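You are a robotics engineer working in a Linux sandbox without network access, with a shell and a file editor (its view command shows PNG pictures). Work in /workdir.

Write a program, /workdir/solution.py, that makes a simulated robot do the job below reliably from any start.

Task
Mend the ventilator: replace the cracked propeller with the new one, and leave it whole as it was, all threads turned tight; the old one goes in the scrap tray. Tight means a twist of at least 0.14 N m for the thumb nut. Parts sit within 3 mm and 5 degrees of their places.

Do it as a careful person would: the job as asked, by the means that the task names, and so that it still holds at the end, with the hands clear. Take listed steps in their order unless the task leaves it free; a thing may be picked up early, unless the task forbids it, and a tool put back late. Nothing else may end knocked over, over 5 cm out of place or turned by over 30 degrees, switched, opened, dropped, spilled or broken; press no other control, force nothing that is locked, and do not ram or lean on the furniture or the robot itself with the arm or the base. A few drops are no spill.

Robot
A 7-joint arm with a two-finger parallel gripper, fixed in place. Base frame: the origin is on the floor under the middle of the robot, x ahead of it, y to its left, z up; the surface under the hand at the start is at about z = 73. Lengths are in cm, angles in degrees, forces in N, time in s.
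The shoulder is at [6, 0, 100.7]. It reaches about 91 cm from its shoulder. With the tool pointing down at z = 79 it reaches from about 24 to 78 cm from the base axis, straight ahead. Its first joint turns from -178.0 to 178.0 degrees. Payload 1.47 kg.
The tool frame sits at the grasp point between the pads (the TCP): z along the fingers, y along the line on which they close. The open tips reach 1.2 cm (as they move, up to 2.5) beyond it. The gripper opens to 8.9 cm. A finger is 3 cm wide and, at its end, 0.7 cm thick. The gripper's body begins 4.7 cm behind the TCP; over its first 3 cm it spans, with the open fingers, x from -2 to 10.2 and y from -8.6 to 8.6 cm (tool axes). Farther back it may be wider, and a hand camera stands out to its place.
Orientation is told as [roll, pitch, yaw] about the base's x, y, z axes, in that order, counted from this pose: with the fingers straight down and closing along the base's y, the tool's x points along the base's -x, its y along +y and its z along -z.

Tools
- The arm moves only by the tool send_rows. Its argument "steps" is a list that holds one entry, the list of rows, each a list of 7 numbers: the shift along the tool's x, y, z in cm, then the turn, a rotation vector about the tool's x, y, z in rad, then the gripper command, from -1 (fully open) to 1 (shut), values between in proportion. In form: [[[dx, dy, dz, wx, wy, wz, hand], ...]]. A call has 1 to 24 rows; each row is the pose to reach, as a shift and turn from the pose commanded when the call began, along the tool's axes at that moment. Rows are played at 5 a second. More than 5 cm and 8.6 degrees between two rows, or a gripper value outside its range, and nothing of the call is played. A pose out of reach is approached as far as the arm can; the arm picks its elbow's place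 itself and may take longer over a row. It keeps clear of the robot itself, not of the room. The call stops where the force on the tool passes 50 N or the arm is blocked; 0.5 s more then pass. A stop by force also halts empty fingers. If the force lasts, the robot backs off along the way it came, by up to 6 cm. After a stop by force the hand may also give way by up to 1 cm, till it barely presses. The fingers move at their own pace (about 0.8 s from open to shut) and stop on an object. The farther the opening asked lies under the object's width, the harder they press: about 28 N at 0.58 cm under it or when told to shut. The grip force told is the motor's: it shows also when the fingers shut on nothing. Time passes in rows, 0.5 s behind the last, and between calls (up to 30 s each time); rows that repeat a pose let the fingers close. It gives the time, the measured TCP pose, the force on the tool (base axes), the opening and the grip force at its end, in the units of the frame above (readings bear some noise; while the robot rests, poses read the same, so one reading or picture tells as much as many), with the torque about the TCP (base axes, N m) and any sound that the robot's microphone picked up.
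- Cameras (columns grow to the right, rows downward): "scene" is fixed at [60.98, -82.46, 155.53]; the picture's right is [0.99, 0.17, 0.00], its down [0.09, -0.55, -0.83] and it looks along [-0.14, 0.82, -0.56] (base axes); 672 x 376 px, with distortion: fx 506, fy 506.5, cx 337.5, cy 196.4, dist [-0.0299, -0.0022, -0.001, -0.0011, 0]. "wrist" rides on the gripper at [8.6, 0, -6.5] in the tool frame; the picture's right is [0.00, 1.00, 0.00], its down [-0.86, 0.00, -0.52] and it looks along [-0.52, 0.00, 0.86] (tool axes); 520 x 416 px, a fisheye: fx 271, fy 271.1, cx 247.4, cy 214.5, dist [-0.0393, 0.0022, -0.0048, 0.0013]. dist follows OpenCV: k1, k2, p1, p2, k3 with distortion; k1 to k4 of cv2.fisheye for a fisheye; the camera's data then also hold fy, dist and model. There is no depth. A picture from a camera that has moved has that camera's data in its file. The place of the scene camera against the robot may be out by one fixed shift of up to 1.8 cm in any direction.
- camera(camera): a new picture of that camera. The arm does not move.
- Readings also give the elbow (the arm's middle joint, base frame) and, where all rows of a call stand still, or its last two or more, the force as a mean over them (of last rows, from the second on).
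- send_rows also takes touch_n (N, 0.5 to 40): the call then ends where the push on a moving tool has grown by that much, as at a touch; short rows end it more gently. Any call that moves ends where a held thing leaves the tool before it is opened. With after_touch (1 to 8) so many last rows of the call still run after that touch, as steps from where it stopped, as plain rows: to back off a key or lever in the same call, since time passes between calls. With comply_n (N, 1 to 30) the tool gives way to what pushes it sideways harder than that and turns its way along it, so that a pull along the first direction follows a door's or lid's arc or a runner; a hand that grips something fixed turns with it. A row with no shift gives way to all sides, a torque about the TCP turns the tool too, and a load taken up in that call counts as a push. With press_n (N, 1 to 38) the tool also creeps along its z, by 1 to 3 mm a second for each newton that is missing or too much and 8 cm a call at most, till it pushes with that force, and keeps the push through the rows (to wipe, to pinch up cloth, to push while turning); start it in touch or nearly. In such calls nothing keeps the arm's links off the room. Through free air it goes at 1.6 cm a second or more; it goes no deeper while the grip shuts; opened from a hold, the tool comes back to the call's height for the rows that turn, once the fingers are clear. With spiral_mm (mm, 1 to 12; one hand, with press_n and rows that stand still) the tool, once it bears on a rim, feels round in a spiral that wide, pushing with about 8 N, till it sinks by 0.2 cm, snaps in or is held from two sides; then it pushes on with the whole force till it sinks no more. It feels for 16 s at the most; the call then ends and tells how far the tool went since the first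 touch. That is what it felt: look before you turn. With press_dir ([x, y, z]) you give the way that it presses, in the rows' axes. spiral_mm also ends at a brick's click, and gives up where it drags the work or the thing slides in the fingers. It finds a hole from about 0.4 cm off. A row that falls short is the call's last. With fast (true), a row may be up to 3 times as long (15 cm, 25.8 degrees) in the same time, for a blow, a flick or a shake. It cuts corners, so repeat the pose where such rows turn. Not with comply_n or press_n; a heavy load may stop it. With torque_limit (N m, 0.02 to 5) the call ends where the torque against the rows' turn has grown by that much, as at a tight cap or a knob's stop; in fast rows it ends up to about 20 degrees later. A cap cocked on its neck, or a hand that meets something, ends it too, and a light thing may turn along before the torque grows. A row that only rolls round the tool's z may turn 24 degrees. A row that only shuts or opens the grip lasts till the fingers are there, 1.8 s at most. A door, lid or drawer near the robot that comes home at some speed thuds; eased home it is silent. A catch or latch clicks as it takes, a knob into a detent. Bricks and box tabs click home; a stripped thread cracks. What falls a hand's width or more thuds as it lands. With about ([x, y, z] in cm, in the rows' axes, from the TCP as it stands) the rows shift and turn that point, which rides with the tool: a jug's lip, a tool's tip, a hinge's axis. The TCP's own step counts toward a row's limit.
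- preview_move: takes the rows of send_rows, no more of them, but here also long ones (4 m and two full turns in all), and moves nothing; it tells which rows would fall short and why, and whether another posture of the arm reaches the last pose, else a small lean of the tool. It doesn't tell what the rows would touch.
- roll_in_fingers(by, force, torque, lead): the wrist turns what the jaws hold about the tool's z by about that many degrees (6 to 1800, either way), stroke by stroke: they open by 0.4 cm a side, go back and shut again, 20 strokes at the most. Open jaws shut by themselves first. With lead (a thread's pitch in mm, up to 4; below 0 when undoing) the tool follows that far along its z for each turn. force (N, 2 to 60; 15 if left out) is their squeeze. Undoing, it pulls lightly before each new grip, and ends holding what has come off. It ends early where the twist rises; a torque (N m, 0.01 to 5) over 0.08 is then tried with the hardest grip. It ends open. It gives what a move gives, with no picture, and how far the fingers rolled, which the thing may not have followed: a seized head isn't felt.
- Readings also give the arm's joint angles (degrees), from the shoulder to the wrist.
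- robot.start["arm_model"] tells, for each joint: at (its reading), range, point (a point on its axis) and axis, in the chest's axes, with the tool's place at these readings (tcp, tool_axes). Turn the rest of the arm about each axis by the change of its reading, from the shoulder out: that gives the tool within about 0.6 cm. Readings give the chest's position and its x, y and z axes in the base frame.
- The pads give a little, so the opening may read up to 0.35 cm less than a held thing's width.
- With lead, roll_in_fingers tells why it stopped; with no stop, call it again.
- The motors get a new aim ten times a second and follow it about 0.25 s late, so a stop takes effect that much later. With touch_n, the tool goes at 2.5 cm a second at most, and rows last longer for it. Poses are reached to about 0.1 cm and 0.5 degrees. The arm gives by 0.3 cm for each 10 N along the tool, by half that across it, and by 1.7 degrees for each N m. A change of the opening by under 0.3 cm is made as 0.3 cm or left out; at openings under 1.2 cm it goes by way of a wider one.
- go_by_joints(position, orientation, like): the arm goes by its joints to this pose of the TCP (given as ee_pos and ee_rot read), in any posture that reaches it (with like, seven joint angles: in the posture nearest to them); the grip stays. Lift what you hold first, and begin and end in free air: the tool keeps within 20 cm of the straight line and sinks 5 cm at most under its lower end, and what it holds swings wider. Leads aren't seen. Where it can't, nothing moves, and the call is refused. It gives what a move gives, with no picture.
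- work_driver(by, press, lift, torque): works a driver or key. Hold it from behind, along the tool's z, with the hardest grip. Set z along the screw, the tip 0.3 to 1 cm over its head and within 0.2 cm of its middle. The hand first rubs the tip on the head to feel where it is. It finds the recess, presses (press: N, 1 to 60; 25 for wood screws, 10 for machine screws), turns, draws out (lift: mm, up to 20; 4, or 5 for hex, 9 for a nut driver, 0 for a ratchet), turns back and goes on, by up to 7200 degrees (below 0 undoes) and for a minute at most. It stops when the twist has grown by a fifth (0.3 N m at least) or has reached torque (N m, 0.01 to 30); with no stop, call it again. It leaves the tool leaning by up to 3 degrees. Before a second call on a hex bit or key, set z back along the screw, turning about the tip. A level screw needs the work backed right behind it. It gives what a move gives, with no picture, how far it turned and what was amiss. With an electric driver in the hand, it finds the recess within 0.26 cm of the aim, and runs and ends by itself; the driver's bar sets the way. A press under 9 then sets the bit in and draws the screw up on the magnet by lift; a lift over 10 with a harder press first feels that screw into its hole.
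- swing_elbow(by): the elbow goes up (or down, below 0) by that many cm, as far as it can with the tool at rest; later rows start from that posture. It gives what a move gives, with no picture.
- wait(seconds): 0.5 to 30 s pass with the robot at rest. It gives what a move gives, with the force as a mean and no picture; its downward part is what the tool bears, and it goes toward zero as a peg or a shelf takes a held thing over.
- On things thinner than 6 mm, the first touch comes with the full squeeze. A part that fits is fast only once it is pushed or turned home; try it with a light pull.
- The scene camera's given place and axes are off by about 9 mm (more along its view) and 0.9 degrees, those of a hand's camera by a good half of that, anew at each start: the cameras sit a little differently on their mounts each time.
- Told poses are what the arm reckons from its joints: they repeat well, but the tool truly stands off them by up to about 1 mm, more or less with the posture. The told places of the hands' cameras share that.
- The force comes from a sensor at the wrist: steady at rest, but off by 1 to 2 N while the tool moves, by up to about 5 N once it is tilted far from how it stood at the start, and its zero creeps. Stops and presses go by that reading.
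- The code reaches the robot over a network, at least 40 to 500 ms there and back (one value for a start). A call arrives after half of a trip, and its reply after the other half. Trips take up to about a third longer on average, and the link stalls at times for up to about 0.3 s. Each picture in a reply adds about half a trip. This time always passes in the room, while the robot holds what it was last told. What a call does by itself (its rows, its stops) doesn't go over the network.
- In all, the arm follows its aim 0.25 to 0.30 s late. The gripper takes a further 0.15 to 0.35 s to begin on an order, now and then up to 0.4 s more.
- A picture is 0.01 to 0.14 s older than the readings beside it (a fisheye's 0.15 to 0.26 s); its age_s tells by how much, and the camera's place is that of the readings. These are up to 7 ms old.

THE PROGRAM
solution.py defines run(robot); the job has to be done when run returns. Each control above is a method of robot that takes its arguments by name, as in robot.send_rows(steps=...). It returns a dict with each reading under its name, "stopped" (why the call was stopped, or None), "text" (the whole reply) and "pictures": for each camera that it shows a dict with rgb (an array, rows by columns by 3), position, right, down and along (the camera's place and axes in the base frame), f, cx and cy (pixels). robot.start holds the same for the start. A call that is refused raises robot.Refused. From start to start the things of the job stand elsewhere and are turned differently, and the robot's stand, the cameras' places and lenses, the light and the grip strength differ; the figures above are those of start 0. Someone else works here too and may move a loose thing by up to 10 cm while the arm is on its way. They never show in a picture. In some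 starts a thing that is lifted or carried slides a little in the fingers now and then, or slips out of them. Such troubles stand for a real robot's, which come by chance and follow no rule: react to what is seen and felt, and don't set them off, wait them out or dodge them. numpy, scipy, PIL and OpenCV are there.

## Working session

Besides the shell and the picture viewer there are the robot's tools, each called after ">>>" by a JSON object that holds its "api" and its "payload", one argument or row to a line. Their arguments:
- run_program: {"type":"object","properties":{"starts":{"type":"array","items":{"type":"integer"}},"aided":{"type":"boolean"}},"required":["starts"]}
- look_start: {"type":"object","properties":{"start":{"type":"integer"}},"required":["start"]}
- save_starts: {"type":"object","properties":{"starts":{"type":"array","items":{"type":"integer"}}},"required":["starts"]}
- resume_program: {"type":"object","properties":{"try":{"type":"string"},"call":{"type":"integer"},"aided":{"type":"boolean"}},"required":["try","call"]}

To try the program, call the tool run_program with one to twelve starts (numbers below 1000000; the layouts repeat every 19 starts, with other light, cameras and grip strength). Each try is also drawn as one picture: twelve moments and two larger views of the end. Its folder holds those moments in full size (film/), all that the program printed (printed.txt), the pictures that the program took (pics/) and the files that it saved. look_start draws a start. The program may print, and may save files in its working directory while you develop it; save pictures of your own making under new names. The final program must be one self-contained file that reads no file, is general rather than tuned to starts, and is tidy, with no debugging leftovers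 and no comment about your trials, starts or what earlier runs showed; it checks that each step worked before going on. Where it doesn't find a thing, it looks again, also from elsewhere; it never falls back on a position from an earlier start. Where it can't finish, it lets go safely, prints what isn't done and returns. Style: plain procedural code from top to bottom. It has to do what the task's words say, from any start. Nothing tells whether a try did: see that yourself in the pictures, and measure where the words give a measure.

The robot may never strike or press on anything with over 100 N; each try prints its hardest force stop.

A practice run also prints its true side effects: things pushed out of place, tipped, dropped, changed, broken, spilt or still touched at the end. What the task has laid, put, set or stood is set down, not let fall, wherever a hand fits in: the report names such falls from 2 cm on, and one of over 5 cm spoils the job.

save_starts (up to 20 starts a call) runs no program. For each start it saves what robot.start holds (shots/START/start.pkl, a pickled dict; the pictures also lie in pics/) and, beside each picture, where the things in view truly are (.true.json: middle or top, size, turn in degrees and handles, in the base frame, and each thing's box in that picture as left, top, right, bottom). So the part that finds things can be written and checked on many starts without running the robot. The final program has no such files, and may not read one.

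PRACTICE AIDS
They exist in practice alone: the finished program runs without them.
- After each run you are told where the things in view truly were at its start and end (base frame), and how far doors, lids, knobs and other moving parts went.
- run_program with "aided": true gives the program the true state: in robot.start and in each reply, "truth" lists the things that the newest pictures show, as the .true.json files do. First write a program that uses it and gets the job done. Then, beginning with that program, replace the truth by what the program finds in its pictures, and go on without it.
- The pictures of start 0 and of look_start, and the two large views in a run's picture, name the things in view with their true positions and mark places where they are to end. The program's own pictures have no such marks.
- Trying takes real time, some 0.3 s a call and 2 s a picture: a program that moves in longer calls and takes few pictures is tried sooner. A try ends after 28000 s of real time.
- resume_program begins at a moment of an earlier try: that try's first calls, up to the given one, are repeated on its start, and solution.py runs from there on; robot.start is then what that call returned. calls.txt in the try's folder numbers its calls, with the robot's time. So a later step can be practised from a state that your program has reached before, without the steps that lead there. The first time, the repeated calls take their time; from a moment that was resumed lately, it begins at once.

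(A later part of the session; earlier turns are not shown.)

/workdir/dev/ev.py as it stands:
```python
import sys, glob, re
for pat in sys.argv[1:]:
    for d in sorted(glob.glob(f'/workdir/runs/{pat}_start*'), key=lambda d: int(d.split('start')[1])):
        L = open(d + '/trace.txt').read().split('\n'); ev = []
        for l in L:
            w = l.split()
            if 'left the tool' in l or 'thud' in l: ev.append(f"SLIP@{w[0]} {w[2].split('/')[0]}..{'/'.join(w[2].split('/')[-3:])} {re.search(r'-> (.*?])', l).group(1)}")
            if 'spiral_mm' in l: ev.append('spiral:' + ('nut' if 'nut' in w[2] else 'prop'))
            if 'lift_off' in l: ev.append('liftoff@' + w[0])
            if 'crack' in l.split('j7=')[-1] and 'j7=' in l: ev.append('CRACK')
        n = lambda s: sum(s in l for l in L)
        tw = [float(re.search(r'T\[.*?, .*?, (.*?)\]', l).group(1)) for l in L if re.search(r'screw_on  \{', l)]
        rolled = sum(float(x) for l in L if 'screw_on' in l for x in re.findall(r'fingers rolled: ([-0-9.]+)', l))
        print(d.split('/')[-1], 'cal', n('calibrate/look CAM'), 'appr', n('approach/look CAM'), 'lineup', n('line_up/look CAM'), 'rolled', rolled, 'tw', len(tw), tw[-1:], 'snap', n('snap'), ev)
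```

```bash
cd /workdir; python3 dev/ev.py 040 | cut -c1-260; grep -n -A10 "^def prepare" src/4_job.py; grep -n -A12 "^def roll" src/4_job.py; awk 'length>122{print FILENAME": "FNR": "length}' src/*.py; grep -n "print(\|open(\|truth\|import " src/*.py; python3 -m pyflakes dev/sol.py; python3 - <<'E'
import ast,re
s=open('/workdir/dev/sol.py').read(); t=ast.parse(s)
names=[n.name for n in t.body if isinstance(n,(ast.FunctionDef,ast.ClassDef))]+[x.id for n in t.body if isinstance(n,ast.Assign) for x in n.targets]
print('used once only:',[n for n in names if len(re.findall(r'\b'+n+r'\b',s))<2])
E
```

```text
040_start97 cal 10 appr 9 lineup 6 rolled 2121.0 tw 7 [0.21] snap 1 []
040_start98 cal 10 appr 9 lineup 6 rolled 2140.0 tw 2 [0.35] snap 1 []
040_start99 cal 10 appr 9 lineup 6 rolled 2161.0 tw 3 [0.4] snap 1 []
040_start100 cal 10 appr 11 lineup 6 rolled 2161.0 tw 3 [0.26] snap 1 []
040_start101 cal 10 appr 9 lineup 7 rolled 2122.0 tw 2 [0.25] snap 1 []
040_start102 cal 10 appr 9 lineup 6 rolled 2161.0 tw 2 [0.28] snap 1 []
040_start103 cal 10 appr 9 lineup 6 rolled 2161.0 tw 1 [0.23] snap 1 []
040_start104 cal 10 appr 15 lineup 11 rolled 2131.0 tw 4 [0.26] snap 1 ['SLIP@160 step..take/rise/move [66.37, 21.2, 87.21]', 'SLIP@281 step..park/set_down/move [44.88, 20.73, 82.65]']
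040_start105 cal 10 appr 9 lineup 6 rolled 2161.0 tw 3 [0.43] snap 1 []
040_start106 cal 10 appr 9 lineup 6 rolled 2200.0 tw 2 [0.23] snap 1 []
040_start107 cal 10 appr 9 lineup 6 rolled 2161.0 tw 2 [0.38] snap 1 []
040_start108 cal 10 appr 9 lineup 6 rolled 2114.0 tw 2 [0.2] snap 1 []
430:def prepare():
431-    pictures = survey() + calibrate()
432-    locate("new propeller")
433-    map_table([view_of(picture, eye["mount"], eye["white"]) for picture in pictures])
434-    where["housing"] = at(locate("guard"), RIM)
435-    view = look()
436-    eye["mount"][:3] -= view["axes"] @ fit_size(view, GUARD, where["guard"])[1]
437-
438-
439-def remove_guard():
440-    handle("guard", park)
208:def roll(degrees, torque, height):
209-    """Turn the nut in the fingers from a level pose on the shaft; gives why it stopped and how many turns it
210-    went. The hand centres itself on the nut as it rolls, and so tells where the shaft is."""
211-    move(at(where["housing"], PARTS["nut"]["seat"] + PARTS["nut"]["grip"] + height), step=0.3, within=0.1)
212-    lead = 10 * PITCH * np.sign(degrees)
213-    reply = note(arm["robot"].roll_in_fingers(by=degrees, force=25, lead=float(lead), torque=torque))
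214-    arm["hand"] = 1.0 if gripping("nut") else 1 - 2 * reply["finger_gap"] / 8.9
215-    where["housing"] = at(arm["p"], RIM)
216-    return reply["stopped"] or "", abs(reply.get("fingers rolled", 0)) / 360
217-
218-
219-def unscrew():
220-    turns = 0.0
src/4_job.py: 117: 123
src/1_head.py:6:import cv2
src/1_head.py:7:import numpy as np
src/1_head.py:8:from scipy.optimize import least_squares, minimize
src/1_head.py:9:from scipy.spatial.transform import Rotation
src/4_job.py:279:            print(f"The {name} is not in the fingers; looking for it.")
src/4_job.py:478:        print("The hand could not be taken clear:", reason)
src/4_job.py:495:            print(f"Stopped: {reason}. Not done:", ", ".join(title for title, _ in steps[number:]))
src/4_job.py:498:        print("The ventilator is mended.")
used once only: []
python3.13: No module named pyflakes
```

```bash
cd /workdir; ls; cat dev/build.sh; wc -l src/*; cat src/1_head.py
```

```text
dev
old
pics
runs
shots
solution.py
src
start0
cd /workdir; cat src/1_head.py src/2_vision.py src/3_motion.py src/4_job.py > dev/sol.py
cp dev/sol.py solution.py; [ "$1" = hook ] && cat dev/hook.py >> solution.py; python3 -m pyflakes dev/sol.py 2>/dev/null; python3 -c "import ast;ast.parse(open('/workdir/solution.py').read())"; wc -l solution.py
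  113 src/1_head.py
  355 src/2_vision.py
  125 src/3_motion.py
  499 src/4_job.py
 1092 total
"""Mend the ventilator: guard off, thumb nut off, cracked propeller into the scrap tray,
new propeller on, thumb nut on and tight, guard snapped back on.

Lengths are in cm and angles in degrees. A part's place is the middle of its top.
"""
import cv2
import numpy as np
from scipy.optimize import least_squares, minimize
from scipy.spatial.transform import Rotation

TABLE = 73.0
TRAVEL = TABLE + 21.0       # height of the TCP at which a held part clears the ventilator
RIM = TABLE + 13.3          # top of the housing
SHAFT_TIP = TABLE + 13.25
HOUSING_RADIUS = 10.8       # with its pivots
TRAY_FLOOR = TABLE + 0.4
TRAY_SIDE = 18.8
PITCH = 0.125               # of the nut's thread
THREAD_TURNS = 6
TIGHT = 0.22                # N m
TIPPING = 65                # the lean at which a held nut falls onto its next face when let go

# Outlines are arcs about an upright axis: radius, depth under the top, and first and last
# angle counted from the side that faces the camera.
HOUSING = [(8.38, 0.25, 0, 360), (8.41, 5.0, 60, 300)]
GUARD = [(8.33, 3.55, 0, 360), (9.27, 3.42, 0, 360), (2.1, 0.08, 0, 360)]
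NUT = [(1.46, 0.56, 70, 290)]
NUT_HELD = [(1.35, 0.29, 110, 250), (1.31, 2.26, -55, 55)]
HUB = [(2.12, 0.06, 0, 360), (0.42, 0.05, 0, 360)]
HUB_HELD = [(2.1, 0.0, 0, 360), (0.42, 0.0, 0, 360), (2.07, 3.22, -30, 30)]

# The nut's shape and the mouth of its hole as circles: radius, and height over its middle.
NUT_BODY = [(0.0, 0.97), (0.9, 0.8), (1.43, 0.55), (1.39, -1.05)]
NUT_HOLE = [(0.37, -1.05)]

# The hand's widest points in the tool's axes.
HAND = [(11, 0, 0), (10, 3, 0), (10, -3, 0)] + [(x, y, 0) for x in (-4, 2) for y in np.linspace(-8.6, 8.6, 9)]
FINGERS = [(x, y, 0) for x in (-1.5, 1.5) for y in (-4, 4)]

# width: between the pads; grip: how far the TCP stands over the top; seat: top when fitted.
PROPELLER = dict(width=4.1, opening=5.6, height=3.2, radius=7.7, grip=1.1, seat=TABLE + 12.0,
                 outline=HUB, held_outline=HUB_HELD)
PARTS = {
    "guard": dict(width=4.32, opening=6.5, height=4.42, radius=9.3, grip=0.8, seat=TABLE + 16.72,
                  outline=GUARD, held_outline=GUARD),
    "nut": dict(width=2.96, opening=4.8, height=2.1, radius=1.5, grip=0.85, seat=TABLE + 14.1,
                outline=NUT, held_outline=NUT_HELD),
    "cracked propeller": PROPELLER,
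    "new propeller": PROPELLER,
}

UP = np.array([0.0, 0.0, 1.0])
POINTING_DOWN = np.diag([-1.0, 1.0, -1.0])

arm = {}        # the robot, its last reading and what it holds
eye = {}        # the hand camera's mounting error and white balance
where = {}      # the last seen place of each thing
heading = {}    # how each part is turned about the vertical
tumbled = {}    # how far a part on the table is tipped from upright
table_map = {}  # the bare part of the table


class Trouble(Exception):
    """The job cannot go on."""


class Slipped(Exception):
    """The held part has left the fingers."""


# ---------------------------------------------------------------- geometry

def unit(angle):
    return np.array([np.cos(np.radians(angle)), np.sin(np.radians(angle))])


def distance(a, b):
    """Level distance."""
    return np.linalg.norm(np.asarray(a)[..., :2] - np.asarray(b)[..., :2], axis=-1)


def at(place, z):
    return np.array([place[0], place[1], z], float)


def wrapped(angle, period=360):
    return (angle + period / 2) % period - period / 2


def bearing(place):
    x, y = np.asarray(place)[:2] - arm["shoulder"][:2]
    return np.degrees(np.arctan2(y, x))


def polar(angle, radius, z):
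    return at(arm["shoulder"][:2] + radius * unit(angle), z)


def reach(z):
    """How far from the shoulder's axis the TCP gets at this height, pointing down."""
    return 7.0 + np.sqrt(64.3 ** 2 - (z + 24.7 - arm["shoulder"][2]) ** 2)


def towards(place, z, short=0.0):
    """The point over a place, or as near to it as the arm reaches."""
    return polar(bearing(place), min(distance(place, arm["shoulder"]), reach(z) - 0.3) - short, z)


def attitude(yaw, lean=0.0):
    """The tool's axes; a lean swings the fingers about their closing line, to the camera's side."""
    return Rotation.from_euler("ZY", [yaw, lean], degrees=True).as_matrix() @ POINTING_DOWN
```

```bash
cd /workdir; cat src/4_job.py
```

```text
# ---------------------------------------------------------------- finding things

def survey():
    """Find the ventilator, the new propeller and the tray from high up; gives the pictures taken."""
    scene = arm["robot"].start["pictures"]["scene"]
    scene = view_of(scene, np.zeros(6), white_of(scene))
    ahead = polar(bearing(arm["p"]), 20, TABLE + PROPELLER["height"])
    blades, tray = find_blue_blades(scene, ahead, 80, least=0.6), find_tray(scene, ahead, 70, slack=6)
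    hints = [bearing(place) for place in (blades and blades[0], tray) if place is not None]
    visited, views = [], []
    for angle in [hint + np.clip(np.mean(hints) - hint, -10, 10) for hint in hints] + [20, 55, -15, 85]:
        if any(abs(angle - other) < 15 for other in visited):
            continue
        point = polar(angle, 44, TABLE + 39)
        if not visited:
            unfold(angle)
        move(point, angle - 20)
        visited.append(angle)
        views.append(look())
        blades = find_blue_blades(views[-1], at(point, TABLE + PROPELLER["height"]), 48)
        sights = {"new propeller": blades and blades[0], "tray": find_tray(views[-1], point, 45, slack=2),
                  "guard": find_round(views[-1], GUARD, at(point, PARTS["guard"]["seat"]), 40, 0.55, 0.25)}
        where.update({name: place for name, place in sights.items() if place is not None and name not in where})
        if len(where) == len(sights):
            where["housing"] = at(where["guard"], RIM)
            for name in ("nut", "cracked propeller"):
                where[name] = at(where["guard"], PARTS[name]["seat"])
            return [view["picture"] for view in views]
    raise Trouble("the ventilator, the new propeller and the tray were not all found")


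def calibrate():
    """Find how the hand camera sits on its mount, from the new propeller's bore seen from all
    sides; gives the pictures taken."""
    name = "new propeller"
    stations = [(-20, 0, 0), (-20, -10, 0), (-110, -10, 0), (-200, -10, 0), (-290, -10, 0), (-290, 0, 0),
                (-290, 0, 13), (-200, 0, 10), (-110, 0, 13), (-20, 0, 13)]
    for _ in range(3):
        travel(where[name], bearing(where[name]) - 20)
        locate(name)
        sights = []
        for turn, height, short in stations:
            shy = max(0, distance(where[name], arm["shoulder"]) - reach(TRAVEL))
            height = height if distance(where[name], where["housing"]) > 22 else height / 4
            move(towards(where[name], TRAVEL + height, max(short - shy / 2, 0)), bearing(where[name]) + turn)
            view = look()
            blades = find_blue_blades(view, where[name], 4)
            bore = find_bore(view, blades[0] if blades else where[name])
            if bore is not None:
                sights.append((view["picture"], project(view, bore)))
        if len(sights) >= len(stations) - 2:
            mount, miss = solve_mount(sights, where[name])
            if miss < 1.5:
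                eye["mount"] = mount
                return [picture for picture, _ in sights]
    raise Trouble("the hand camera could not be calibrated")


def search(what, finder):
    """Look for a thing round its last place, then from other sides and from higher up, and end over it."""
    present = np.clip(arm["yaw"] - bearing(where[what]), -340, -20)
    for turn, height in ((present, 0), (-20, 0), (-200, 0), (-20, 10), (-110, 10), (-200, 16), (-20, 18)):
        yaw = bearing(where[what]) + turn
        if height or turn != present or np.linalg.norm(towards(where[what], TRAVEL) - arm["p"]) > 2:
            travel(where[what], yaw, z=TRAVEL + height)
        for _ in range(3):
            place = finder(look(), 12 + height)
            if place is None:
                break
            where[what] = place
            if np.linalg.norm(towards(place, TRAVEL) - arm["p"]) < 2:
                return place
            travel(place, yaw)
    raise Trouble(f"the {what} is not to be found")


def locate_housing():
    """The axis of the open housing, seen with an empty hand."""
    place = search("housing", lambda view, half: find_housing(view, where["housing"], half))
    for name in PARTS:
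        if where[name][2] > TABLE + 8:
            where[name] = at(place, where[name][2])
    return place


def locate_tray():
    return search("tray", lambda view, half: find_tray(view, where["tray"], half))


def locate(name):
    """The part's place, on the ventilator or on the table."""
    part = PARTS[name]

    def finder(view, half):
        guesses = [(at(where[name], TABLE + part["height"]), half)]
        if on_ventilator(where[name]):
            guesses.insert(0, (at(where["housing"], part["seat"]), half if name == "guard" else 1.5))
        for guess, radius in guesses:
            place = FINDERS[name](view, guess, radius)
            if place is not None and (guess[2] > TABLE + 8 or not on_ventilator(place)):
                return place
        return None

    return search(name, finder)


def free_spot(name, avoid, lean):
    """The place on the bare table, near the robot and in easy reach, that has the most room for a part
    and for the hand, which lies back towards the robot when it leans."""
    cells, radius = table_map["cells"], PARTS[name]["radius"]
    span, back = distance(cells, arm["shoulder"]), np.sin(np.radians(lean))
    hand = cells + (arm["shoulder"][:2] - cells) * (10 * back / (span + 1))[..., None]
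    margins = [table_map["room"] - max(radius, 4), distance(cells, where["tray"]) - radius - 12,
               reach(TRAVEL) + 0.5 - span, span - 32 - 22 * back]
    for places, room in ((cells, max(radius, 4)), (hand, 9 * back)):
        margins.append(distance(places, where["housing"]) - 21)
        margins += [distance(places, where[other]) - PARTS[other]["radius"] - room - 1 for other in PARTS if other != name]
    margins += [distance(cells, place) - 8 for place in avoid]
    margin = np.minimum.reduce(margins)
    if margin.max() < -1.5:
        raise Trouble(f"there is no room to put the {name} down")
    return cells[peak(np.minimum(margin, 2.5) - 0.02 * span)]


# ---------------------------------------------------------------- taking and putting down

def approach(name):
    """Bring the open fingers round a part, looking again on the way down in case it is moved.
    A part beyond the upright hand's reach is approached with a lean."""
    part = PARTS[name]
    set_fingers(part["opening"])
    for _ in range(6):
        travel(where[name], grip_yaw(name))
        if name != "guard" and on_ventilator(where[name]):
            locate_housing()
        place = locate(name)
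        if name != "guard" and on_ventilator(place):
            place = where[name] = at(where["housing"], place[2])
        z = place[2] + part["grip"]
        beyond = 0 if on_ventilator(place) else distance(place, arm["shoulder"]) - reach(z + 3)
        yaw, lean = (bearing(place) - 180, np.clip(6 + 2 * beyond, 10, 28)) if beyond > 0 else (grip_yaw(name), 0)
        z += 0.7 * np.sin(np.radians(lean)) * (name != "nut")
        travel(place, yaw)
        for height in (7, 2.8, 0):
            if height == 7 and on_ventilator(place):
                continue
            point = at(place, z + height) if lean or height < 7 else towards(place, z + height)
            touched = move(point, yaw, lean, step=0.5, within=0.1 if height == 2.8 else 0.4, touch=8 if height else 3)
            if touched and arm["p"][2] > z + 0.35:
                break
            seen = place if on_ventilator(place) else FINDERS[name](look(), place, 11 if height else 2)
            if seen is None or distance(seen, place) > 0.9:
                where[name] = place if seen is None else seen
                break
            if height == 7:
                place = where[name] = seen
        else:
            return
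        move(arm["p"] + 2 * UP, lean=lean, step=1)
    raise Trouble(f"the fingers do not get round the {name}")


def grip_yaw(name):
    """A lying nut is taken with its cap towards the camera, a propeller with a gap between two blades."""
    if tumbled.get(name) == 90:
        return clear_yaw(name, where[name], heading[name], 180, wrapped(heading[name] - bearing(where[name])) - 180)
    if "propeller" in name and name in heading:
        return clear_yaw(name, where[name], heading[name] + 45, 90)
    return clear_yaw(name, where[name])


def take(name):
    """Take a part off the table or the ventilator and lift it to the travel height. It is to be stood down
    at the lean that it was taken with, but a tumbled nut at one that tips it a quarter turn on."""
    approach(name)
    fitted, lean = on_ventilator(where[name]), arm["lean"] * (arm["lean"] > 5)
    if fitted and name == "nut":
        unscrew()
    squeeze(name)
    tipping = TIPPING if tumbled.pop(name, 0) else 0
    arm.update(holds=name, held_heading=heading.get(name, 0) - arm["yaw"], held_lean=lean or tipping)
    note(arm["reply"])
    if fitted and name == "guard":
        pull_guard_off()
    height = 5 if fitted and "propeller" in name else 1.5
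    for _ in range(3):
        top = at(arm["p"], where[name][2] + PARTS[name]["grip"] + height)
        if not move(top, lean=lean, step=0.5, touch=6):
            rise(lean)
            return
        stay(4, comply_n=1.5)
    raise Trouble(f"the {name} does not come free")


def pull_guard_off():
    """Pull a little harder at a time till the guard pops off, but do not carry the ventilator with it."""
    start, rest = arm["p"].copy(), arm["reply"]["contact_force"][2]
    for _ in range(20):
        pull = rest - send([[0, 0, -0.15, 0, 0, 0]])["contact_force"][2]
        if arm["p"][2] > start[2] + 0.5:
            if pull < 6:
                return
            break
    move(start - 0.3 * UP, step=0.2, touch=12)
    raise Trouble("the guard does not come off")


def roll(degrees, torque, height):
    """Turn the nut in the fingers from a level pose on the shaft; gives why it stopped and how many turns it
    went. The hand centres itself on the nut as it rolls, and so tells where the shaft is."""
    move(at(where["housing"], PARTS["nut"]["seat"] + PARTS["nut"]["grip"] + height), step=0.3, within=0.1)
    lead = 10 * PITCH * np.sign(degrees)
    reply = note(arm["robot"].roll_in_fingers(by=degrees, force=25, lead=float(lead), torque=torque))
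    arm["hand"] = 1.0 if gripping("nut") else 1 - 2 * reply["finger_gap"] / 8.9
    where["housing"] = at(arm["p"], RIM)
    return reply["stopped"] or "", abs(reply.get("fingers rolled", 0)) / 360


def unscrew():
    turns = 0.0
    for _ in range(7):
        stopped, turned = roll(-720, 0.45, PITCH * min(turns, THREAD_TURNS))
        turns += turned
        if "come off" in stopped or "hold nothing" in stopped or turns > THREAD_TURNS + 2:
            return


def set_down(spot, floor):
    """Lower the held part till it stands on the floor, and let go. Tells whether it got there."""
    name, lean = arm["holds"], arm["held_lean"]
    part = PARTS[name]
    yaw = bearing(spot) - 180 if lean else clear_yaw(name, at(spot, floor))
    z = floor + part["height"] + part["grip"]
    travel(spot, yaw, min(lean, arm["lean"]))
    move(at(spot, z + 4.5), yaw, lean, step=0.7 if lean else 3)
    for _ in range(3):
        if not move(at(spot, z + 1.2), yaw, lean, step=0.5, touch=2.5):
            break
    for _ in range(3):
        move(at(spot, z - 1.2), yaw, lean, step=0.2, touch=2.5)
        if arm["p"][2] < z + 0.5:
            break
    if arm["p"][2] > z + 1.0:
        rise(lean)
        return False
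    where[name], heading[name] = at(spot, floor + part["height"]), arm["yaw"] + arm["held_heading"]
    let_go(name)
    return True


def let_go(name):
    set_fingers(PARTS[name]["opening"])
    move(arm["p"] + 2.5 * UP, lean=arm["lean"], step=1)
    rise()


def park():
    """Stand the held part on a free spot of the table."""
    tried = []
    for _ in range(4):
        tried.append(free_spot(arm["holds"], tried, arm["held_lean"]))
        if set_down(tried[-1], TABLE):
            return True
    raise Trouble(f"the {arm['holds']} could not be put down")


def handle(name, put):
    """Take a part and put it where it belongs. Begins anew if it slips or had to be stood down on the way."""
    for _ in range(8):
        try:
            take(name)
            if (put is park or not arm["held_lean"]) and put():
                return
            if arm["holds"]:
                park()
                locate_housing()
        except Slipped:
            where[name] = at(arm["p"], where[name][2] if distance(arm["p"], where[name]) < 3 else TABLE)
            print(f"The {name} is not in the fingers; looking for it.")
            let_go(name)
    raise Trouble(f"the {name} could not be put in its place")


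# ---------------------------------------------------------------- the steps of the job

def scrap():
    """Lay the held propeller in the tray and see that it lies there."""
    name = arm["holds"]
    travel(where["tray"], clear_yaw(name, where["tray"]))
    tray = find_tray(look(), where["tray"], 12)
    return set_down(where["tray"] if tray is None else tray, TRAY_FLOOR) and distance(locate_tray(), locate(name)) < 2


def line_up(yaw):
    """Hold the part upright just over the ventilator, on its axis. Gives the hand's yaw and lean and the
    way from the part's foot to the TCP, or None if the part sits too badly in the fingers."""
    name = arm["holds"]
    part = PARTS[name]
    travel(where["housing"], yaw)
    top, tilt = held_pose(look(), name)
    for _ in range(4):
        if abs(tilt) > 7 or abs(top[0]) > 0.8:
            return None
        lean = -tilt * (abs(tilt) > 1.5)
        offset = part["height"] * UP - attitude(yaw, lean) @ top
        move(at(where["housing"], RIM + 1.0) + offset, yaw, lean, step=1.5, within=0.08)
        before, (top, tilt) = top, held_pose(look(), name)
        if np.linalg.norm(top - before) < 0.15:
            return yaw, lean, offset
    return None


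def foot_height(pose):
    return arm["p"][2] - pose[2][2]


def lower_on(pose, foot):
    """Lower the lined-up part till it touches, but with its foot no lower than this."""
    yaw, lean, offset = pose
    move(at(where["housing"], foot) + offset, yaw, lean, step=0.25, touch=2.5)


def lift_off(pose):
    move(at(arm["p"], RIM + 1.0 + pose[2][2]), lean=pose[1], step=0.5)


def ease_off():
    for _ in range(3):
        if np.linalg.norm(stay(8, press_n=1, comply_n=2)["contact_force"]) < 3:
            break


def slide_on_shaft(yaw, seat):
    """Put the held part over the shaft, feeling for its hole if need be. Tells whether its foot reached the seat."""
    for _ in range(3):
        pose = line_up(yaw)
        if pose is None:
            return False
        lower_on(pose, seat - 0.6)
        for attempt in range(6):
            if foot_height(pose) < seat - 0.45:
                break
            if attempt == 1 and foot_height(pose) > SHAFT_TIP - 0.3:
                stay(5, press_n=7, spiral_mm=4)
            stay(8, press_n=5, comply_n=2)
            if abs(foot_height(pose) - seat) < 0.33:
                ease_off()
                return True
        lift_off(pose)
    return False


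def fit_propeller():
    name = "new propeller"
    yaw = clear_yaw(name, where["housing"], heading["fitted blades"] - arm["held_heading"], 90)
    if not slide_on_shaft(yaw, PROPELLER["seat"] - PROPELLER["height"]):
        return False
    where[name] = at(where["housing"], PROPELLER["seat"])
    let_go(name)
    return distance(locate_housing(), locate(name)) < 0.5


def fit_nut():
    part = PARTS["nut"]
    if not slide_on_shaft(bearing(where["housing"]) - 30, part["seat"] - part["height"] + PITCH * THREAD_TURNS):
        return False
    where["nut"] = at(where["housing"], part["seat"])
    set_fingers(4.4)
    tight = screw_on()
    let_go("nut")
    return distance(locate_housing(), locate("nut")) < 0.6 and tight


def screw_on():
    """Run the nut down its thread and draw it tight. Tells whether it is both down and tight."""
    turns = 0.0
    for _ in range(7):
        stopped, turned = roll(720, 0.25, PITCH * max(THREAD_TURNS - turns, 0))
        turns += turned
        if "twist" in stopped or "hold nothing" in stopped:
            break
    if not THREAD_TURNS - 1 < turns < THREAD_TURNS + 6:
        return False
    yaw = bearing(arm["p"]) + np.clip(arm["yaw"] - bearing(arm["p"]), -300, -40)
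    move(at(where["housing"], PARTS["nut"]["seat"] + PARTS["nut"]["grip"]), yaw, step=0.3, within=0.1)
    rest = arm["reply"]["ft_torque"][2]
    squeeze("nut")
    for _ in range(30):
        if send([[0, 0, 0, 0, 0, np.radians(0.5)]] * 2)["ft_torque"][2] - rest >= TIGHT:
            return gripping("nut")
    return False


def fit_guard():
    part = PARTS["guard"]
    seat = part["seat"] - part["height"]
    as_before = bearing(where["housing"]) - 180 + wrapped(180 - arm["held_heading"] - bearing(where["housing"]))
    yaw = np.clip(as_before, bearing(where["housing"]) - 342, bearing(where["housing"]) - 18)
    for _ in range(3):
        pose = line_up(yaw)
        if pose is None:
            return False
        lower_on(pose, seat - 0.8)
        snapped = False
        for force in (8, 16, 24, 30, 34, 38, 38):
            if snapped or abs(foot_height(pose) - seat) > 0.7 and force > 8:
                break
            snapped = "snap" in stay(8, press_n=force, comply_n=3).get("heard", "")
        ease_off()
        if snapped or holds_fast():
            where["guard"] = at(where["housing"], part["seat"])
            let_go("guard")
            return distance(locate("guard"), where["housing"]) < 1
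        lift_off(pose)
    return False


def holds_fast():
    """Try the gripped guard with a light pull."""
    rest, start = arm["reply"]["contact_force"][2], arm["p"][2]
    for _ in range(10):
        if rest - send([[0, 0, -0.08, 0, 0, 0]])["contact_force"][2] > 4:
            ease_off()
            return True
        if arm["p"][2] > start + 0.3:
            break
    return False


def prepare():
    pictures = survey() + calibrate()
    locate("new propeller")
    map_table([view_of(picture, eye["mount"], eye["white"]) for picture in pictures])
    where["housing"] = at(locate("guard"), RIM)
    view = look()
    eye["mount"][:3] -= view["axes"] @ fit_size(view, GUARD, where["guard"])[1]


def remove_guard():
    handle("guard", park)


def remove_nut():
    handle("nut", park)


def scrap_cracked_propeller():
    name = "cracked propeller"
    locate_tray()
    locate_housing()
    heading[name] = heading["fitted blades"] = tan_blades_heading(look(), where[name])
    handle(name, scrap)
    locate_housing()


def put_new_propeller_on():
    handle("new propeller", fit_propeller)


def put_nut_on():
    handle("nut", fit_nut)


def put_guard_on():
    handle("guard", fit_guard)


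def withdraw():
    """Stand down whatever is still held and take the hand clear of everything."""
    try:
        if arm["holds"] and np.linalg.norm(arm["p"] - where[arm["holds"]]) < 2.5:
            let_go(arm["holds"])
        if arm["holds"]:
            park()
        rise()
        move(polar(bearing(arm["p"]), 42, TABLE + 36), bearing(arm["p"]) - 90)
    except (Trouble, Slipped, arm["robot"].Refused) as reason:
        print("The hand could not be taken clear:", reason)


def run(robot):
    for state in (arm, eye, where, heading, tumbled, table_map):
        state.clear()
    arm.update(robot=robot, hand=-1.0, holds=None,
               shoulder=np.add(robot.start["chest position"], robot.start["arm_model"]["point"][1]))
    eye["mount"] = np.zeros(6)
    note(robot.start)
    steps = [("find the parts", prepare), ("take the guard off", remove_guard), ("take the nut off", remove_nut),
             ("scrap the cracked propeller", scrap_cracked_propeller), ("fit the new propeller", put_new_propeller_on),
             ("screw the nut on tight", put_nut_on), ("snap the guard on", put_guard_on)]
    for number, (_, step) in enumerate(steps):
        try:
            step()
        except (Trouble, robot.Refused) as reason:
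            print(f"Stopped: {reason}. Not done:", ", ".join(title for title, _ in steps[number:]))
            break
    else:
        print("The ventilator is mended.")
    withdraw()
```

```bash
cd /workdir; cat src/2_vision.py
```

```text
# ---------------------------------------------------------------- pictures

def camera_of(picture, mount):
    """A picture's lens and pose, corrected by a shift and a turn of the camera on its mount."""
    axes = np.array([picture["right"], picture["down"], picture["along"]], float)
    view = {key: picture[key] for key in ("f", "fy", "cx", "cy", "dist", "model")}
    view["position"] = np.asarray(picture["position"]) + mount[:3] @ axes
    view["axes"] = Rotation.from_rotvec(mount[3:]).as_matrix() @ axes
    return view


def white_of(picture):
    """The colour of the picture's pale surfaces."""
    colours = picture["rgb"][::3, ::3].reshape(-1, 3).astype(np.float32)
    light = colours.sum(1)
    return np.median(colours[light >= np.percentile(light, 60)], 0) + 1


def view_of(picture, mount, white):
    """The camera with its image, in which pale surfaces are about 1, and the image's slopes."""
    view = camera_of(picture, mount)
    image = picture["rgb"].astype(np.float32) / (white * white_of(picture).mean() / white.mean())
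    soft = cv2.GaussianBlur(np.sqrt(image + 0.01), (0, 0), 0.8)
    view.update(picture=picture, image=image,
                slopes=(cv2.Sobel(soft, -1, 1, 0) / 8, cv2.Sobel(soft, -1, 0, 1) / 8))
    return view


def project(view, points):
    x, y, z = np.moveaxis((np.asarray(points, float) - view["position"]) @ view["axes"].T, -1, 0)
    k = view["dist"]
    if view["model"] == "fisheye":
        r = np.hypot(x, y) + 1e-12
        t = np.minimum(np.arctan2(r, z), 1.4)
        scale = t * np.polyval([k[3], k[2], k[1], k[0], 1], t * t) / r
    else:
        z = np.maximum(z, 1e-3)
        scale = np.polyval([k[4], k[1], k[0], 1], np.minimum((x * x + y * y) / (z * z), 2)) / z
    return np.stack([x * scale * view["f"] + view["cx"], y * scale * view["fy"] + view["cy"]], -1)


def sample(image, pixels):
    pixels = pixels.astype(np.float32)
    return cv2.remap(image, pixels[..., 0], pixels[..., 1], cv2.INTER_LINEAR)


def grid(centre, half, cell):
    steps = np.arange(-round(half / cell), round(half / cell) + 1) * cell
    return np.stack(np.meshgrid(centre[0] + steps, centre[1] + steps), -1)


def from_above(view, cells, z, image=None):
    """The image redrawn on a level grid at height z."""
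    points = np.dstack([cells, np.full(cells.shape[:2], z)])
    return sample(view["image"] if image is None else image, project(view, points))


def band(outer, cell, inner=-1.0):
    """An averaging kernel: a disc, or a ring."""
    radius = np.linalg.norm(grid([0, 0], outer + cell, cell), axis=2)
    kernel = ((radius <= outer) & (radius > inner)).astype(np.float32)
    return kernel / kernel.sum()


def filtered(image, kernel):
    return cv2.filter2D(image.astype(np.float32), -1, kernel, borderType=cv2.BORDER_CONSTANT)


def peak(score):
    return np.unravel_index(score.argmax(), score.shape)


def is_blue(image):
    return image[..., 2] - image[..., 0] > 0.12 * (image[..., 2] + image[..., 0]) + 0.02


def is_red(image):
    return (image[..., 0] - image[..., 1] > 0.25 * (image[..., 0] + image[..., 1]) + 0.03) & (image[..., 0] > 0.1)


def is_tan(image):
    return (image[..., 1] - image[..., 2] > 0.07 * (image[..., 1] + image[..., 2]) + 0.015) & ~is_red(image)


def mean_round(view, image, cells, z, radius):
    """For each cell, an image's mean on a level circle round it."""
    return np.mean([from_above(view, cells + radius * unit(angle), z, image) for angle in range(0, 360, 20)], 0)


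def ring_scores(view, outline, guess, half, cell):
    """For a grid of places, how well edges follow the outline's circles there (up to 1)."""
    cells = grid(guess, half, cell)
    size, total = len(cells), 0.0
    for radius, depth, _, _ in outline:
        pad = int(radius / cell) + 2
        top = from_above(view, grid(guess, (size // 2 + pad) * cell, cell), guess[2] - depth)
        top = cv2.GaussianBlur(np.log(top + 0.05), (0, 0), 0.8)
        gx, gy = cv2.Sobel(top, -1, 1, 0) / 8, cv2.Sobel(top, -1, 0, 1) / 8
        strength = (gx * gx + gy * gy).sum(2) + 0.03 ** 2
        straight, diagonal = (gx * gx - gy * gy).sum(2) / strength, 2 * (gx * gy).sum(2) / strength
        for angle in range(0, 360, 5):
            column, row = pad + np.round(radius * unit(angle) / cell).astype(int)
            window = np.s_[row:row + size, column:column + size]
            total = total + straight[window] * unit(2 * angle)[0] + diagonal[window] * unit(2 * angle)[1]
    return cells, total / (72 * len(outline)) * (distance(cells, guess) <= half)


def edge_support(view, outline, tops, axes):
    """For each pose of an outline, how strongly the image's edges run along it."""
    sight = view["position"] - tops
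    near = sight - axes * (sight * axes).sum(1, keepdims=True)
    near /= np.linalg.norm(near, axis=1, keepdims=True)
    side, total = np.cross(axes, near), 0.0
    for radius, depth, first, last in outline:
        cos, sin = unit(np.linspace(first, last, 60))[..., None]
        pixels = project(view, (tops - depth * axes)[:, None] + radius * (cos * near[:, None] + sin * side[:, None]))
        way = np.gradient(pixels, axis=1)
        way /= np.linalg.norm(way, axis=2, keepdims=True) + 1e-9
        gx, gy = (sample(slope, pixels) for slope in view["slopes"])
        across = np.linalg.norm(gx * way[..., 1:] - gy * way[..., :1], axis=2)
        along = np.linalg.norm(gx * way[..., :1] + gy * way[..., 1:], axis=2)
        total = total + (np.sqrt(across + 0.002) - np.sqrt(along + 0.002)).mean(1)
    return total / len(outline)


def climb(score, start):
    """The nearest maximum of a score."""
    simplex = start + np.vstack([np.zeros(len(start)), 0.08 * np.eye(len(start))])
    options = dict(initial_simplex=simplex, xatol=0.005, fatol=1e-4)
    return minimize(lambda q: -score(q), start, method="Nelder-Mead", options=options).x


def find_round(view, outline, guess, half, least, cell=0.15, allowed=None):
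    """The place of an upright round thing whose top is at the guess's height, or None."""
    cells, score = ring_scores(view, outline, guess, half, cell)
    if allowed is not None:
        score *= allowed(cells)
    if score.max() < least:
        return None
    fit = climb(lambda q: edge_support(view, outline, at(q, guess[2])[None], UP[None])[0], cells[peak(score)])
    return at(fit, guess[2])


def fit_size(view, outline, place):
    """A large round thing's place with its apparent size left free, and how far it seems beyond that place."""
    ray = (place - view["position"]) / np.linalg.norm(place - view["position"])

    def support(q):
        return edge_support(view, outline, (at(q, place[2]) + 2 * q[2] * ray)[None], UP[None])[0]

    best = max((climb(support, np.append(place[:2], beyond)) for beyond in (-0.2, 0, 0.2)), key=support)
    return at(best, place[2]), 2 * best[2] * ray


def blade_wave(mask, cell):
    """For each cell, the four-fold pattern of a mask round it; its phase is the blades' heading."""
    ring = band(6.8, cell, 3.8)
    x, y = np.moveaxis(grid([0, 0], 6.8 + cell, cell), -1, 0)
    wave = ring * np.exp(4j * np.arctan2(y, x))
    return filtered(mask, wave.real) + 1j * filtered(mask, wave.imag)


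def find_blue_blades(view, guess, half, least=0.9):
    """The rough place of the new propeller and its blades' heading, or None."""
    cell = 0.25
    cells = grid(guess, half + 10, cell)
    blue = is_blue(from_above(view, cells, guess[2] - 1.5))
    wave = blade_wave(blue, cell)
    filled = np.minimum(1.5 * filtered(blue, band(7.0, cell, 2.6)), 4 * np.abs(wave))
    score = (filled + np.abs(wave) - 3 * filtered(blue, band(10, cell, 8.5))) * (distance(cells, guess) <= half)
    if score.max() < least:
        return None
    return at(cells[peak(score)], guess[2]), np.degrees(np.angle(wave[peak(score)])) / 4


def tan_blades_heading(view, hub):
    cell = 0.25
    top = from_above(view, grid(hub, 8, cell), hub[2] - 1.5)
    wave = blade_wave((top[..., 0] - top[..., 2]) / (top[..., 0] + top[..., 2] + 0.02), cell)
    return np.degrees(np.angle(wave[len(wave) // 2, len(wave) // 2])) / 4


def find_bore(view, guess):
    """The middle of the dark hole in a propeller's hub, or None."""
    cell = 0.05
    cells = grid(guess, 3.2, cell)
    light = from_above(view, cells, guess[2])[..., 1:].mean(2)
    around = cv2.erode(cv2.GaussianBlur(light, (0, 0), 2), (band(0.95, cell, 0.7) > 0).astype(np.uint8))
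    score = (around - filtered(light, band(0.28, cell))) / (around + 0.05) * (distance(cells, guess) < 2)
    if score.max() < 0.3:
        return None
    middle = cells[peak(score)]
    for _ in range(3):
        cells = grid(middle, 0.7, 0.025)
        light = from_above(view, cells, guess[2])[..., 1:].mean(2)
        radius = distance(cells, middle)
        plane, rim = np.dstack([cells - middle, np.ones_like(radius)]), (radius > 0.55) & (radius < 0.7)
        shade = 1 - light / (plane @ np.linalg.lstsq(plane[rim], light[rim], rcond=None)[0])
        weight = np.clip((shade / np.percentile(shade[radius < 0.3], 20) - 0.3) / 0.4, 0, 1) * (radius < 0.62)
        if not weight.sum() > 0:
            return None
        middle = (cells * weight[..., None]).sum((0, 1)) / weight.sum()
    return at(middle, guess[2])


def find_tray(view, guess, half, slack=1.0):
    """The middle of the red square tray, or None."""
    cells = grid(guess, half + 14, 0.2)
    red = is_red(from_above(view, cells, TABLE + 2.5)).astype(np.uint8)
    count, labels = cv2.connectedComponents(cv2.morphologyEx(red, cv2.MORPH_OPEN, np.ones((3, 3), np.uint8)))
    if count < 2:
        return None
    largest = 1 + np.bincount(labels.ravel())[1:].argmax()
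    middle, sides, _ = cv2.minAreaRect(cells[labels == largest].astype(np.float32))
    return at(middle, TRAY_FLOOR) if np.abs(np.array(sides) - TRAY_SIDE).max() < slack else None


def dark_spot(view, guess, half):
    """The darkest nut-sized spot where the table was bare before, or else the guess."""
    cell = 0.2
    cells = grid(guess, half + 3, cell)
    light = from_above(view, cells, TABLE + 1.3).mean(2)
    around = cv2.erode(light, (band(2.7, cell, 2.3) > 0).astype(np.uint8))
    score = (around - filtered(light, band(1.2, cell))) / (around + 0.05)
    score *= (room_at(cells) > 0) & (distance(cells, guess) <= half)
    return at(cells[peak(score)], guess[2]) if score.max() > 0.2 else guess


def match_nut(view, spot, tilt, way):
    """How well the nut, tipped by so much towards that way, fits the picture near a spot, and where."""
    cell, level = 0.05, TABLE + 1.3
    turn = Rotation.from_euler("ZY", [way, tilt], degrees=True)
    middle = at(spot, TABLE + (1.45 if tilt == 90 else 1.05))

    def silhouette(circles):
        points = [at(radius * unit(angle), height) for radius, height in circles for angle in range(0, 360, 15)]
        rays = middle + turn.apply(points) - view["position"]
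        flat = view["position"] + rays * (level - view["position"][2]) / rays[:, 2:]
        return cv2.convexHull(np.round((flat - middle)[:, :2] / cell + 56).astype(np.int32))

    def edges(image):
        return cv2.GaussianBlur(image, (0, 0), 1.5) - cv2.GaussianBlur(image, (0, 0), 8)

    drawing = cv2.fillConvexPoly(np.zeros((113, 113), np.float32), silhouette(NUT_BODY), -1)
    if turn.apply(UP) @ (view["position"] - middle) < 0:
        cv2.fillConvexPoly(drawing, silhouette(NUT_HOLE), -2)
    light = np.log(from_above(view, grid(spot, 4, cell), level).mean(2) + 0.05)
    score = cv2.matchTemplate(edges(light), edges(drawing), cv2.TM_CCOEFF_NORMED)
    return score.max(), at(grid(spot, 1.2, cell)[peak(score)], spot[2])


def find_nut(view, guess, half):
    """The black nut. On the table it may have tumbled and rolled; how it lies is told from high up."""
    def dark(cells):
        inside, outside = (mean_round(view, view["image"].mean(2), cells, guess[2] - 0.5, r) for r in (0.9, 2.1))
        return inside < 0.65 * outside

    if guess[2] > RIM:
        return find_round(view, NUT, guess, half + 1, 0.6, 0.1, dark)
    high = view["position"][2] > TRAVEL
    spot = dark_spot(view, guess, 1.6 * half)
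    poses = [(0, 0), (180, 0)] + [(90, way) for way in range(0, 360, 10)] if high else [(tumbled["nut"], heading["nut"])]
    pose = max(poses, key=lambda pose: match_nut(view, spot, *pose)[0])
    score, place = match_nut(view, spot, *pose)
    if score < (0.66 if high else 0.38):
        return None
    tumbled["nut"], heading["nut"] = pose
    return place


def find_cracked_propeller(view, guess, half):
    """A hub amid tan blades."""
    def allowed(cells):
        return mean_round(view, is_tan(view["image"]).astype(np.float32), cells, guess[2] - 1.5, 5.0) > 0.35

    return find_round(view, HUB if guess[2] < TABLE + 5 else HUB[:1], guess, half, 0.45, 0.08, allowed)


def find_new_propeller(view, guess, half):
    """A hub amid blue blades."""
    blades = find_blue_blades(view, guess, half, least=0.7)
    if blades is None:
        return None
    heading["new propeller"] = blades[1]
    return find_round(view, HUB if guess[2] < TABLE + 5 else HUB[:1], blades[0], 2.0, 0.4, 0.07)


def find_housing(view, guess, half):
    place = find_round(view, HOUSING, guess, half, 0.42)
    return None if place is None else fit_size(view, HOUSING, place)[0]


def find_guard(view, guess, half):
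    return find_round(view, GUARD, guess, half, 0.42)


FINDERS = {"guard": find_guard, "nut": find_nut, "cracked propeller": find_cracked_propeller,
           "new propeller": find_new_propeller}


def solve_mount(sights, bore):
    """The camera's mounting error that explains sights of one point, and the worst miss in pixels."""
    def misses(q):
        point = at(q[6:], bore[2])
        seen = [(project(camera_of(picture, q[:6]), point) - pixel) / 0.25 for picture, pixel in sights]
        return np.concatenate(seen + [q[:3] / 0.4, q[3:6] / 0.006])

    fit = least_squares(misses, np.append(np.zeros(6), bore[:2]), x_scale=[1, 1, 1, 0.02, 0.02, 0.02, 1, 1])
    return fit.x[:6], np.abs(fit.fun[:-6]).max() * 0.25


def held_pose(view, name):
    """How the part sits in the fingers: its top in the tool's axes, and its tilt about the closing line."""
    part = PARTS[name]
    view = dict(view, position=(view["position"] - arm["p"]) @ arm["R"], axes=view["axes"] @ arm["R"])

    def score(poses):
        tilt = np.radians(10 * poses[:, 3])
        axes = -np.column_stack([np.sin(tilt), 0 * tilt, np.cos(tilt)])
        unusual = ((poses - [0, 0, part["grip"], 0]) ** 2).sum(1)
        return edge_support(view, part["held_outline"], poses[:, :3], axes) - 0.01 * unusual

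    tilts = [0.0] if name == "nut" else np.linspace(-0.9, 0.9, 13)
    choices = np.meshgrid(np.linspace(-1, 1, 26), [-0.06, 0.06], part["grip"] + np.linspace(-0.8, 0.8, 21), tilts)
    poses = np.stack(choices, -1).reshape(-1, 4)
    free = 3 if name == "nut" else 4
    best = climb(lambda q: score(np.append(q, 0)[None, :4])[0], poses[score(poses).argmax(), :free])
    return best[:3], 10 * np.append(best, 0)[3]


def map_table(views):
    """Chart the plain, pale surface round and under the new propeller, with each cell's distance from its border."""
    cell = 0.4
    cells = grid(polar(bearing(where["housing"]), 40, TABLE), 64, cell)
    round_propeller = np.abs(distance(cells, where["new propeller"]) - 11) < 2
    votes = np.zeros(cells.shape[:2])
    for view in views:
        soft = cv2.GaussianBlur(view["image"], (0, 0), 1.2)
        light = np.log(soft.mean(2) + 0.02)
        edge = np.hypot(cv2.Sobel(light, -1, 1, 0), cv2.Sobel(light, -1, 0, 1)) / 8
        plain = (edge < 0.025) & (np.ptp(soft, axis=2) < 0.2 * soft.max(2)) & (soft.mean(2) > 0.3)
        plain = from_above(view, cells, TABLE, cv2.erode(plain.astype(np.float32), np.ones((3, 3)))) > 0.5
        plain = cv2.morphologyEx(plain.astype(np.uint8), cv2.MORPH_OPEN, (band(1.5, cell) > 0).astype(np.uint8))
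        labels = cv2.connectedComponents(plain, connectivity=4)[1]
        touching = labels[round_propeller & (plain > 0)]
        if touching.size:
            votes += labels == np.bincount(touching).argmax()
    bare = np.pad((votes >= 2) | (distance(cells, where["new propeller"]) < 9), 1).astype(np.uint8)
    table_map.update(cells=cells, cell=cell, room=cv2.distanceTransform(bare, cv2.DIST_L2, 5)[1:-1, 1:-1] * cell)


def room_at(cells):
    return sample(table_map["room"], (cells - table_map["cells"][0, 0]) / table_map["cell"])
```

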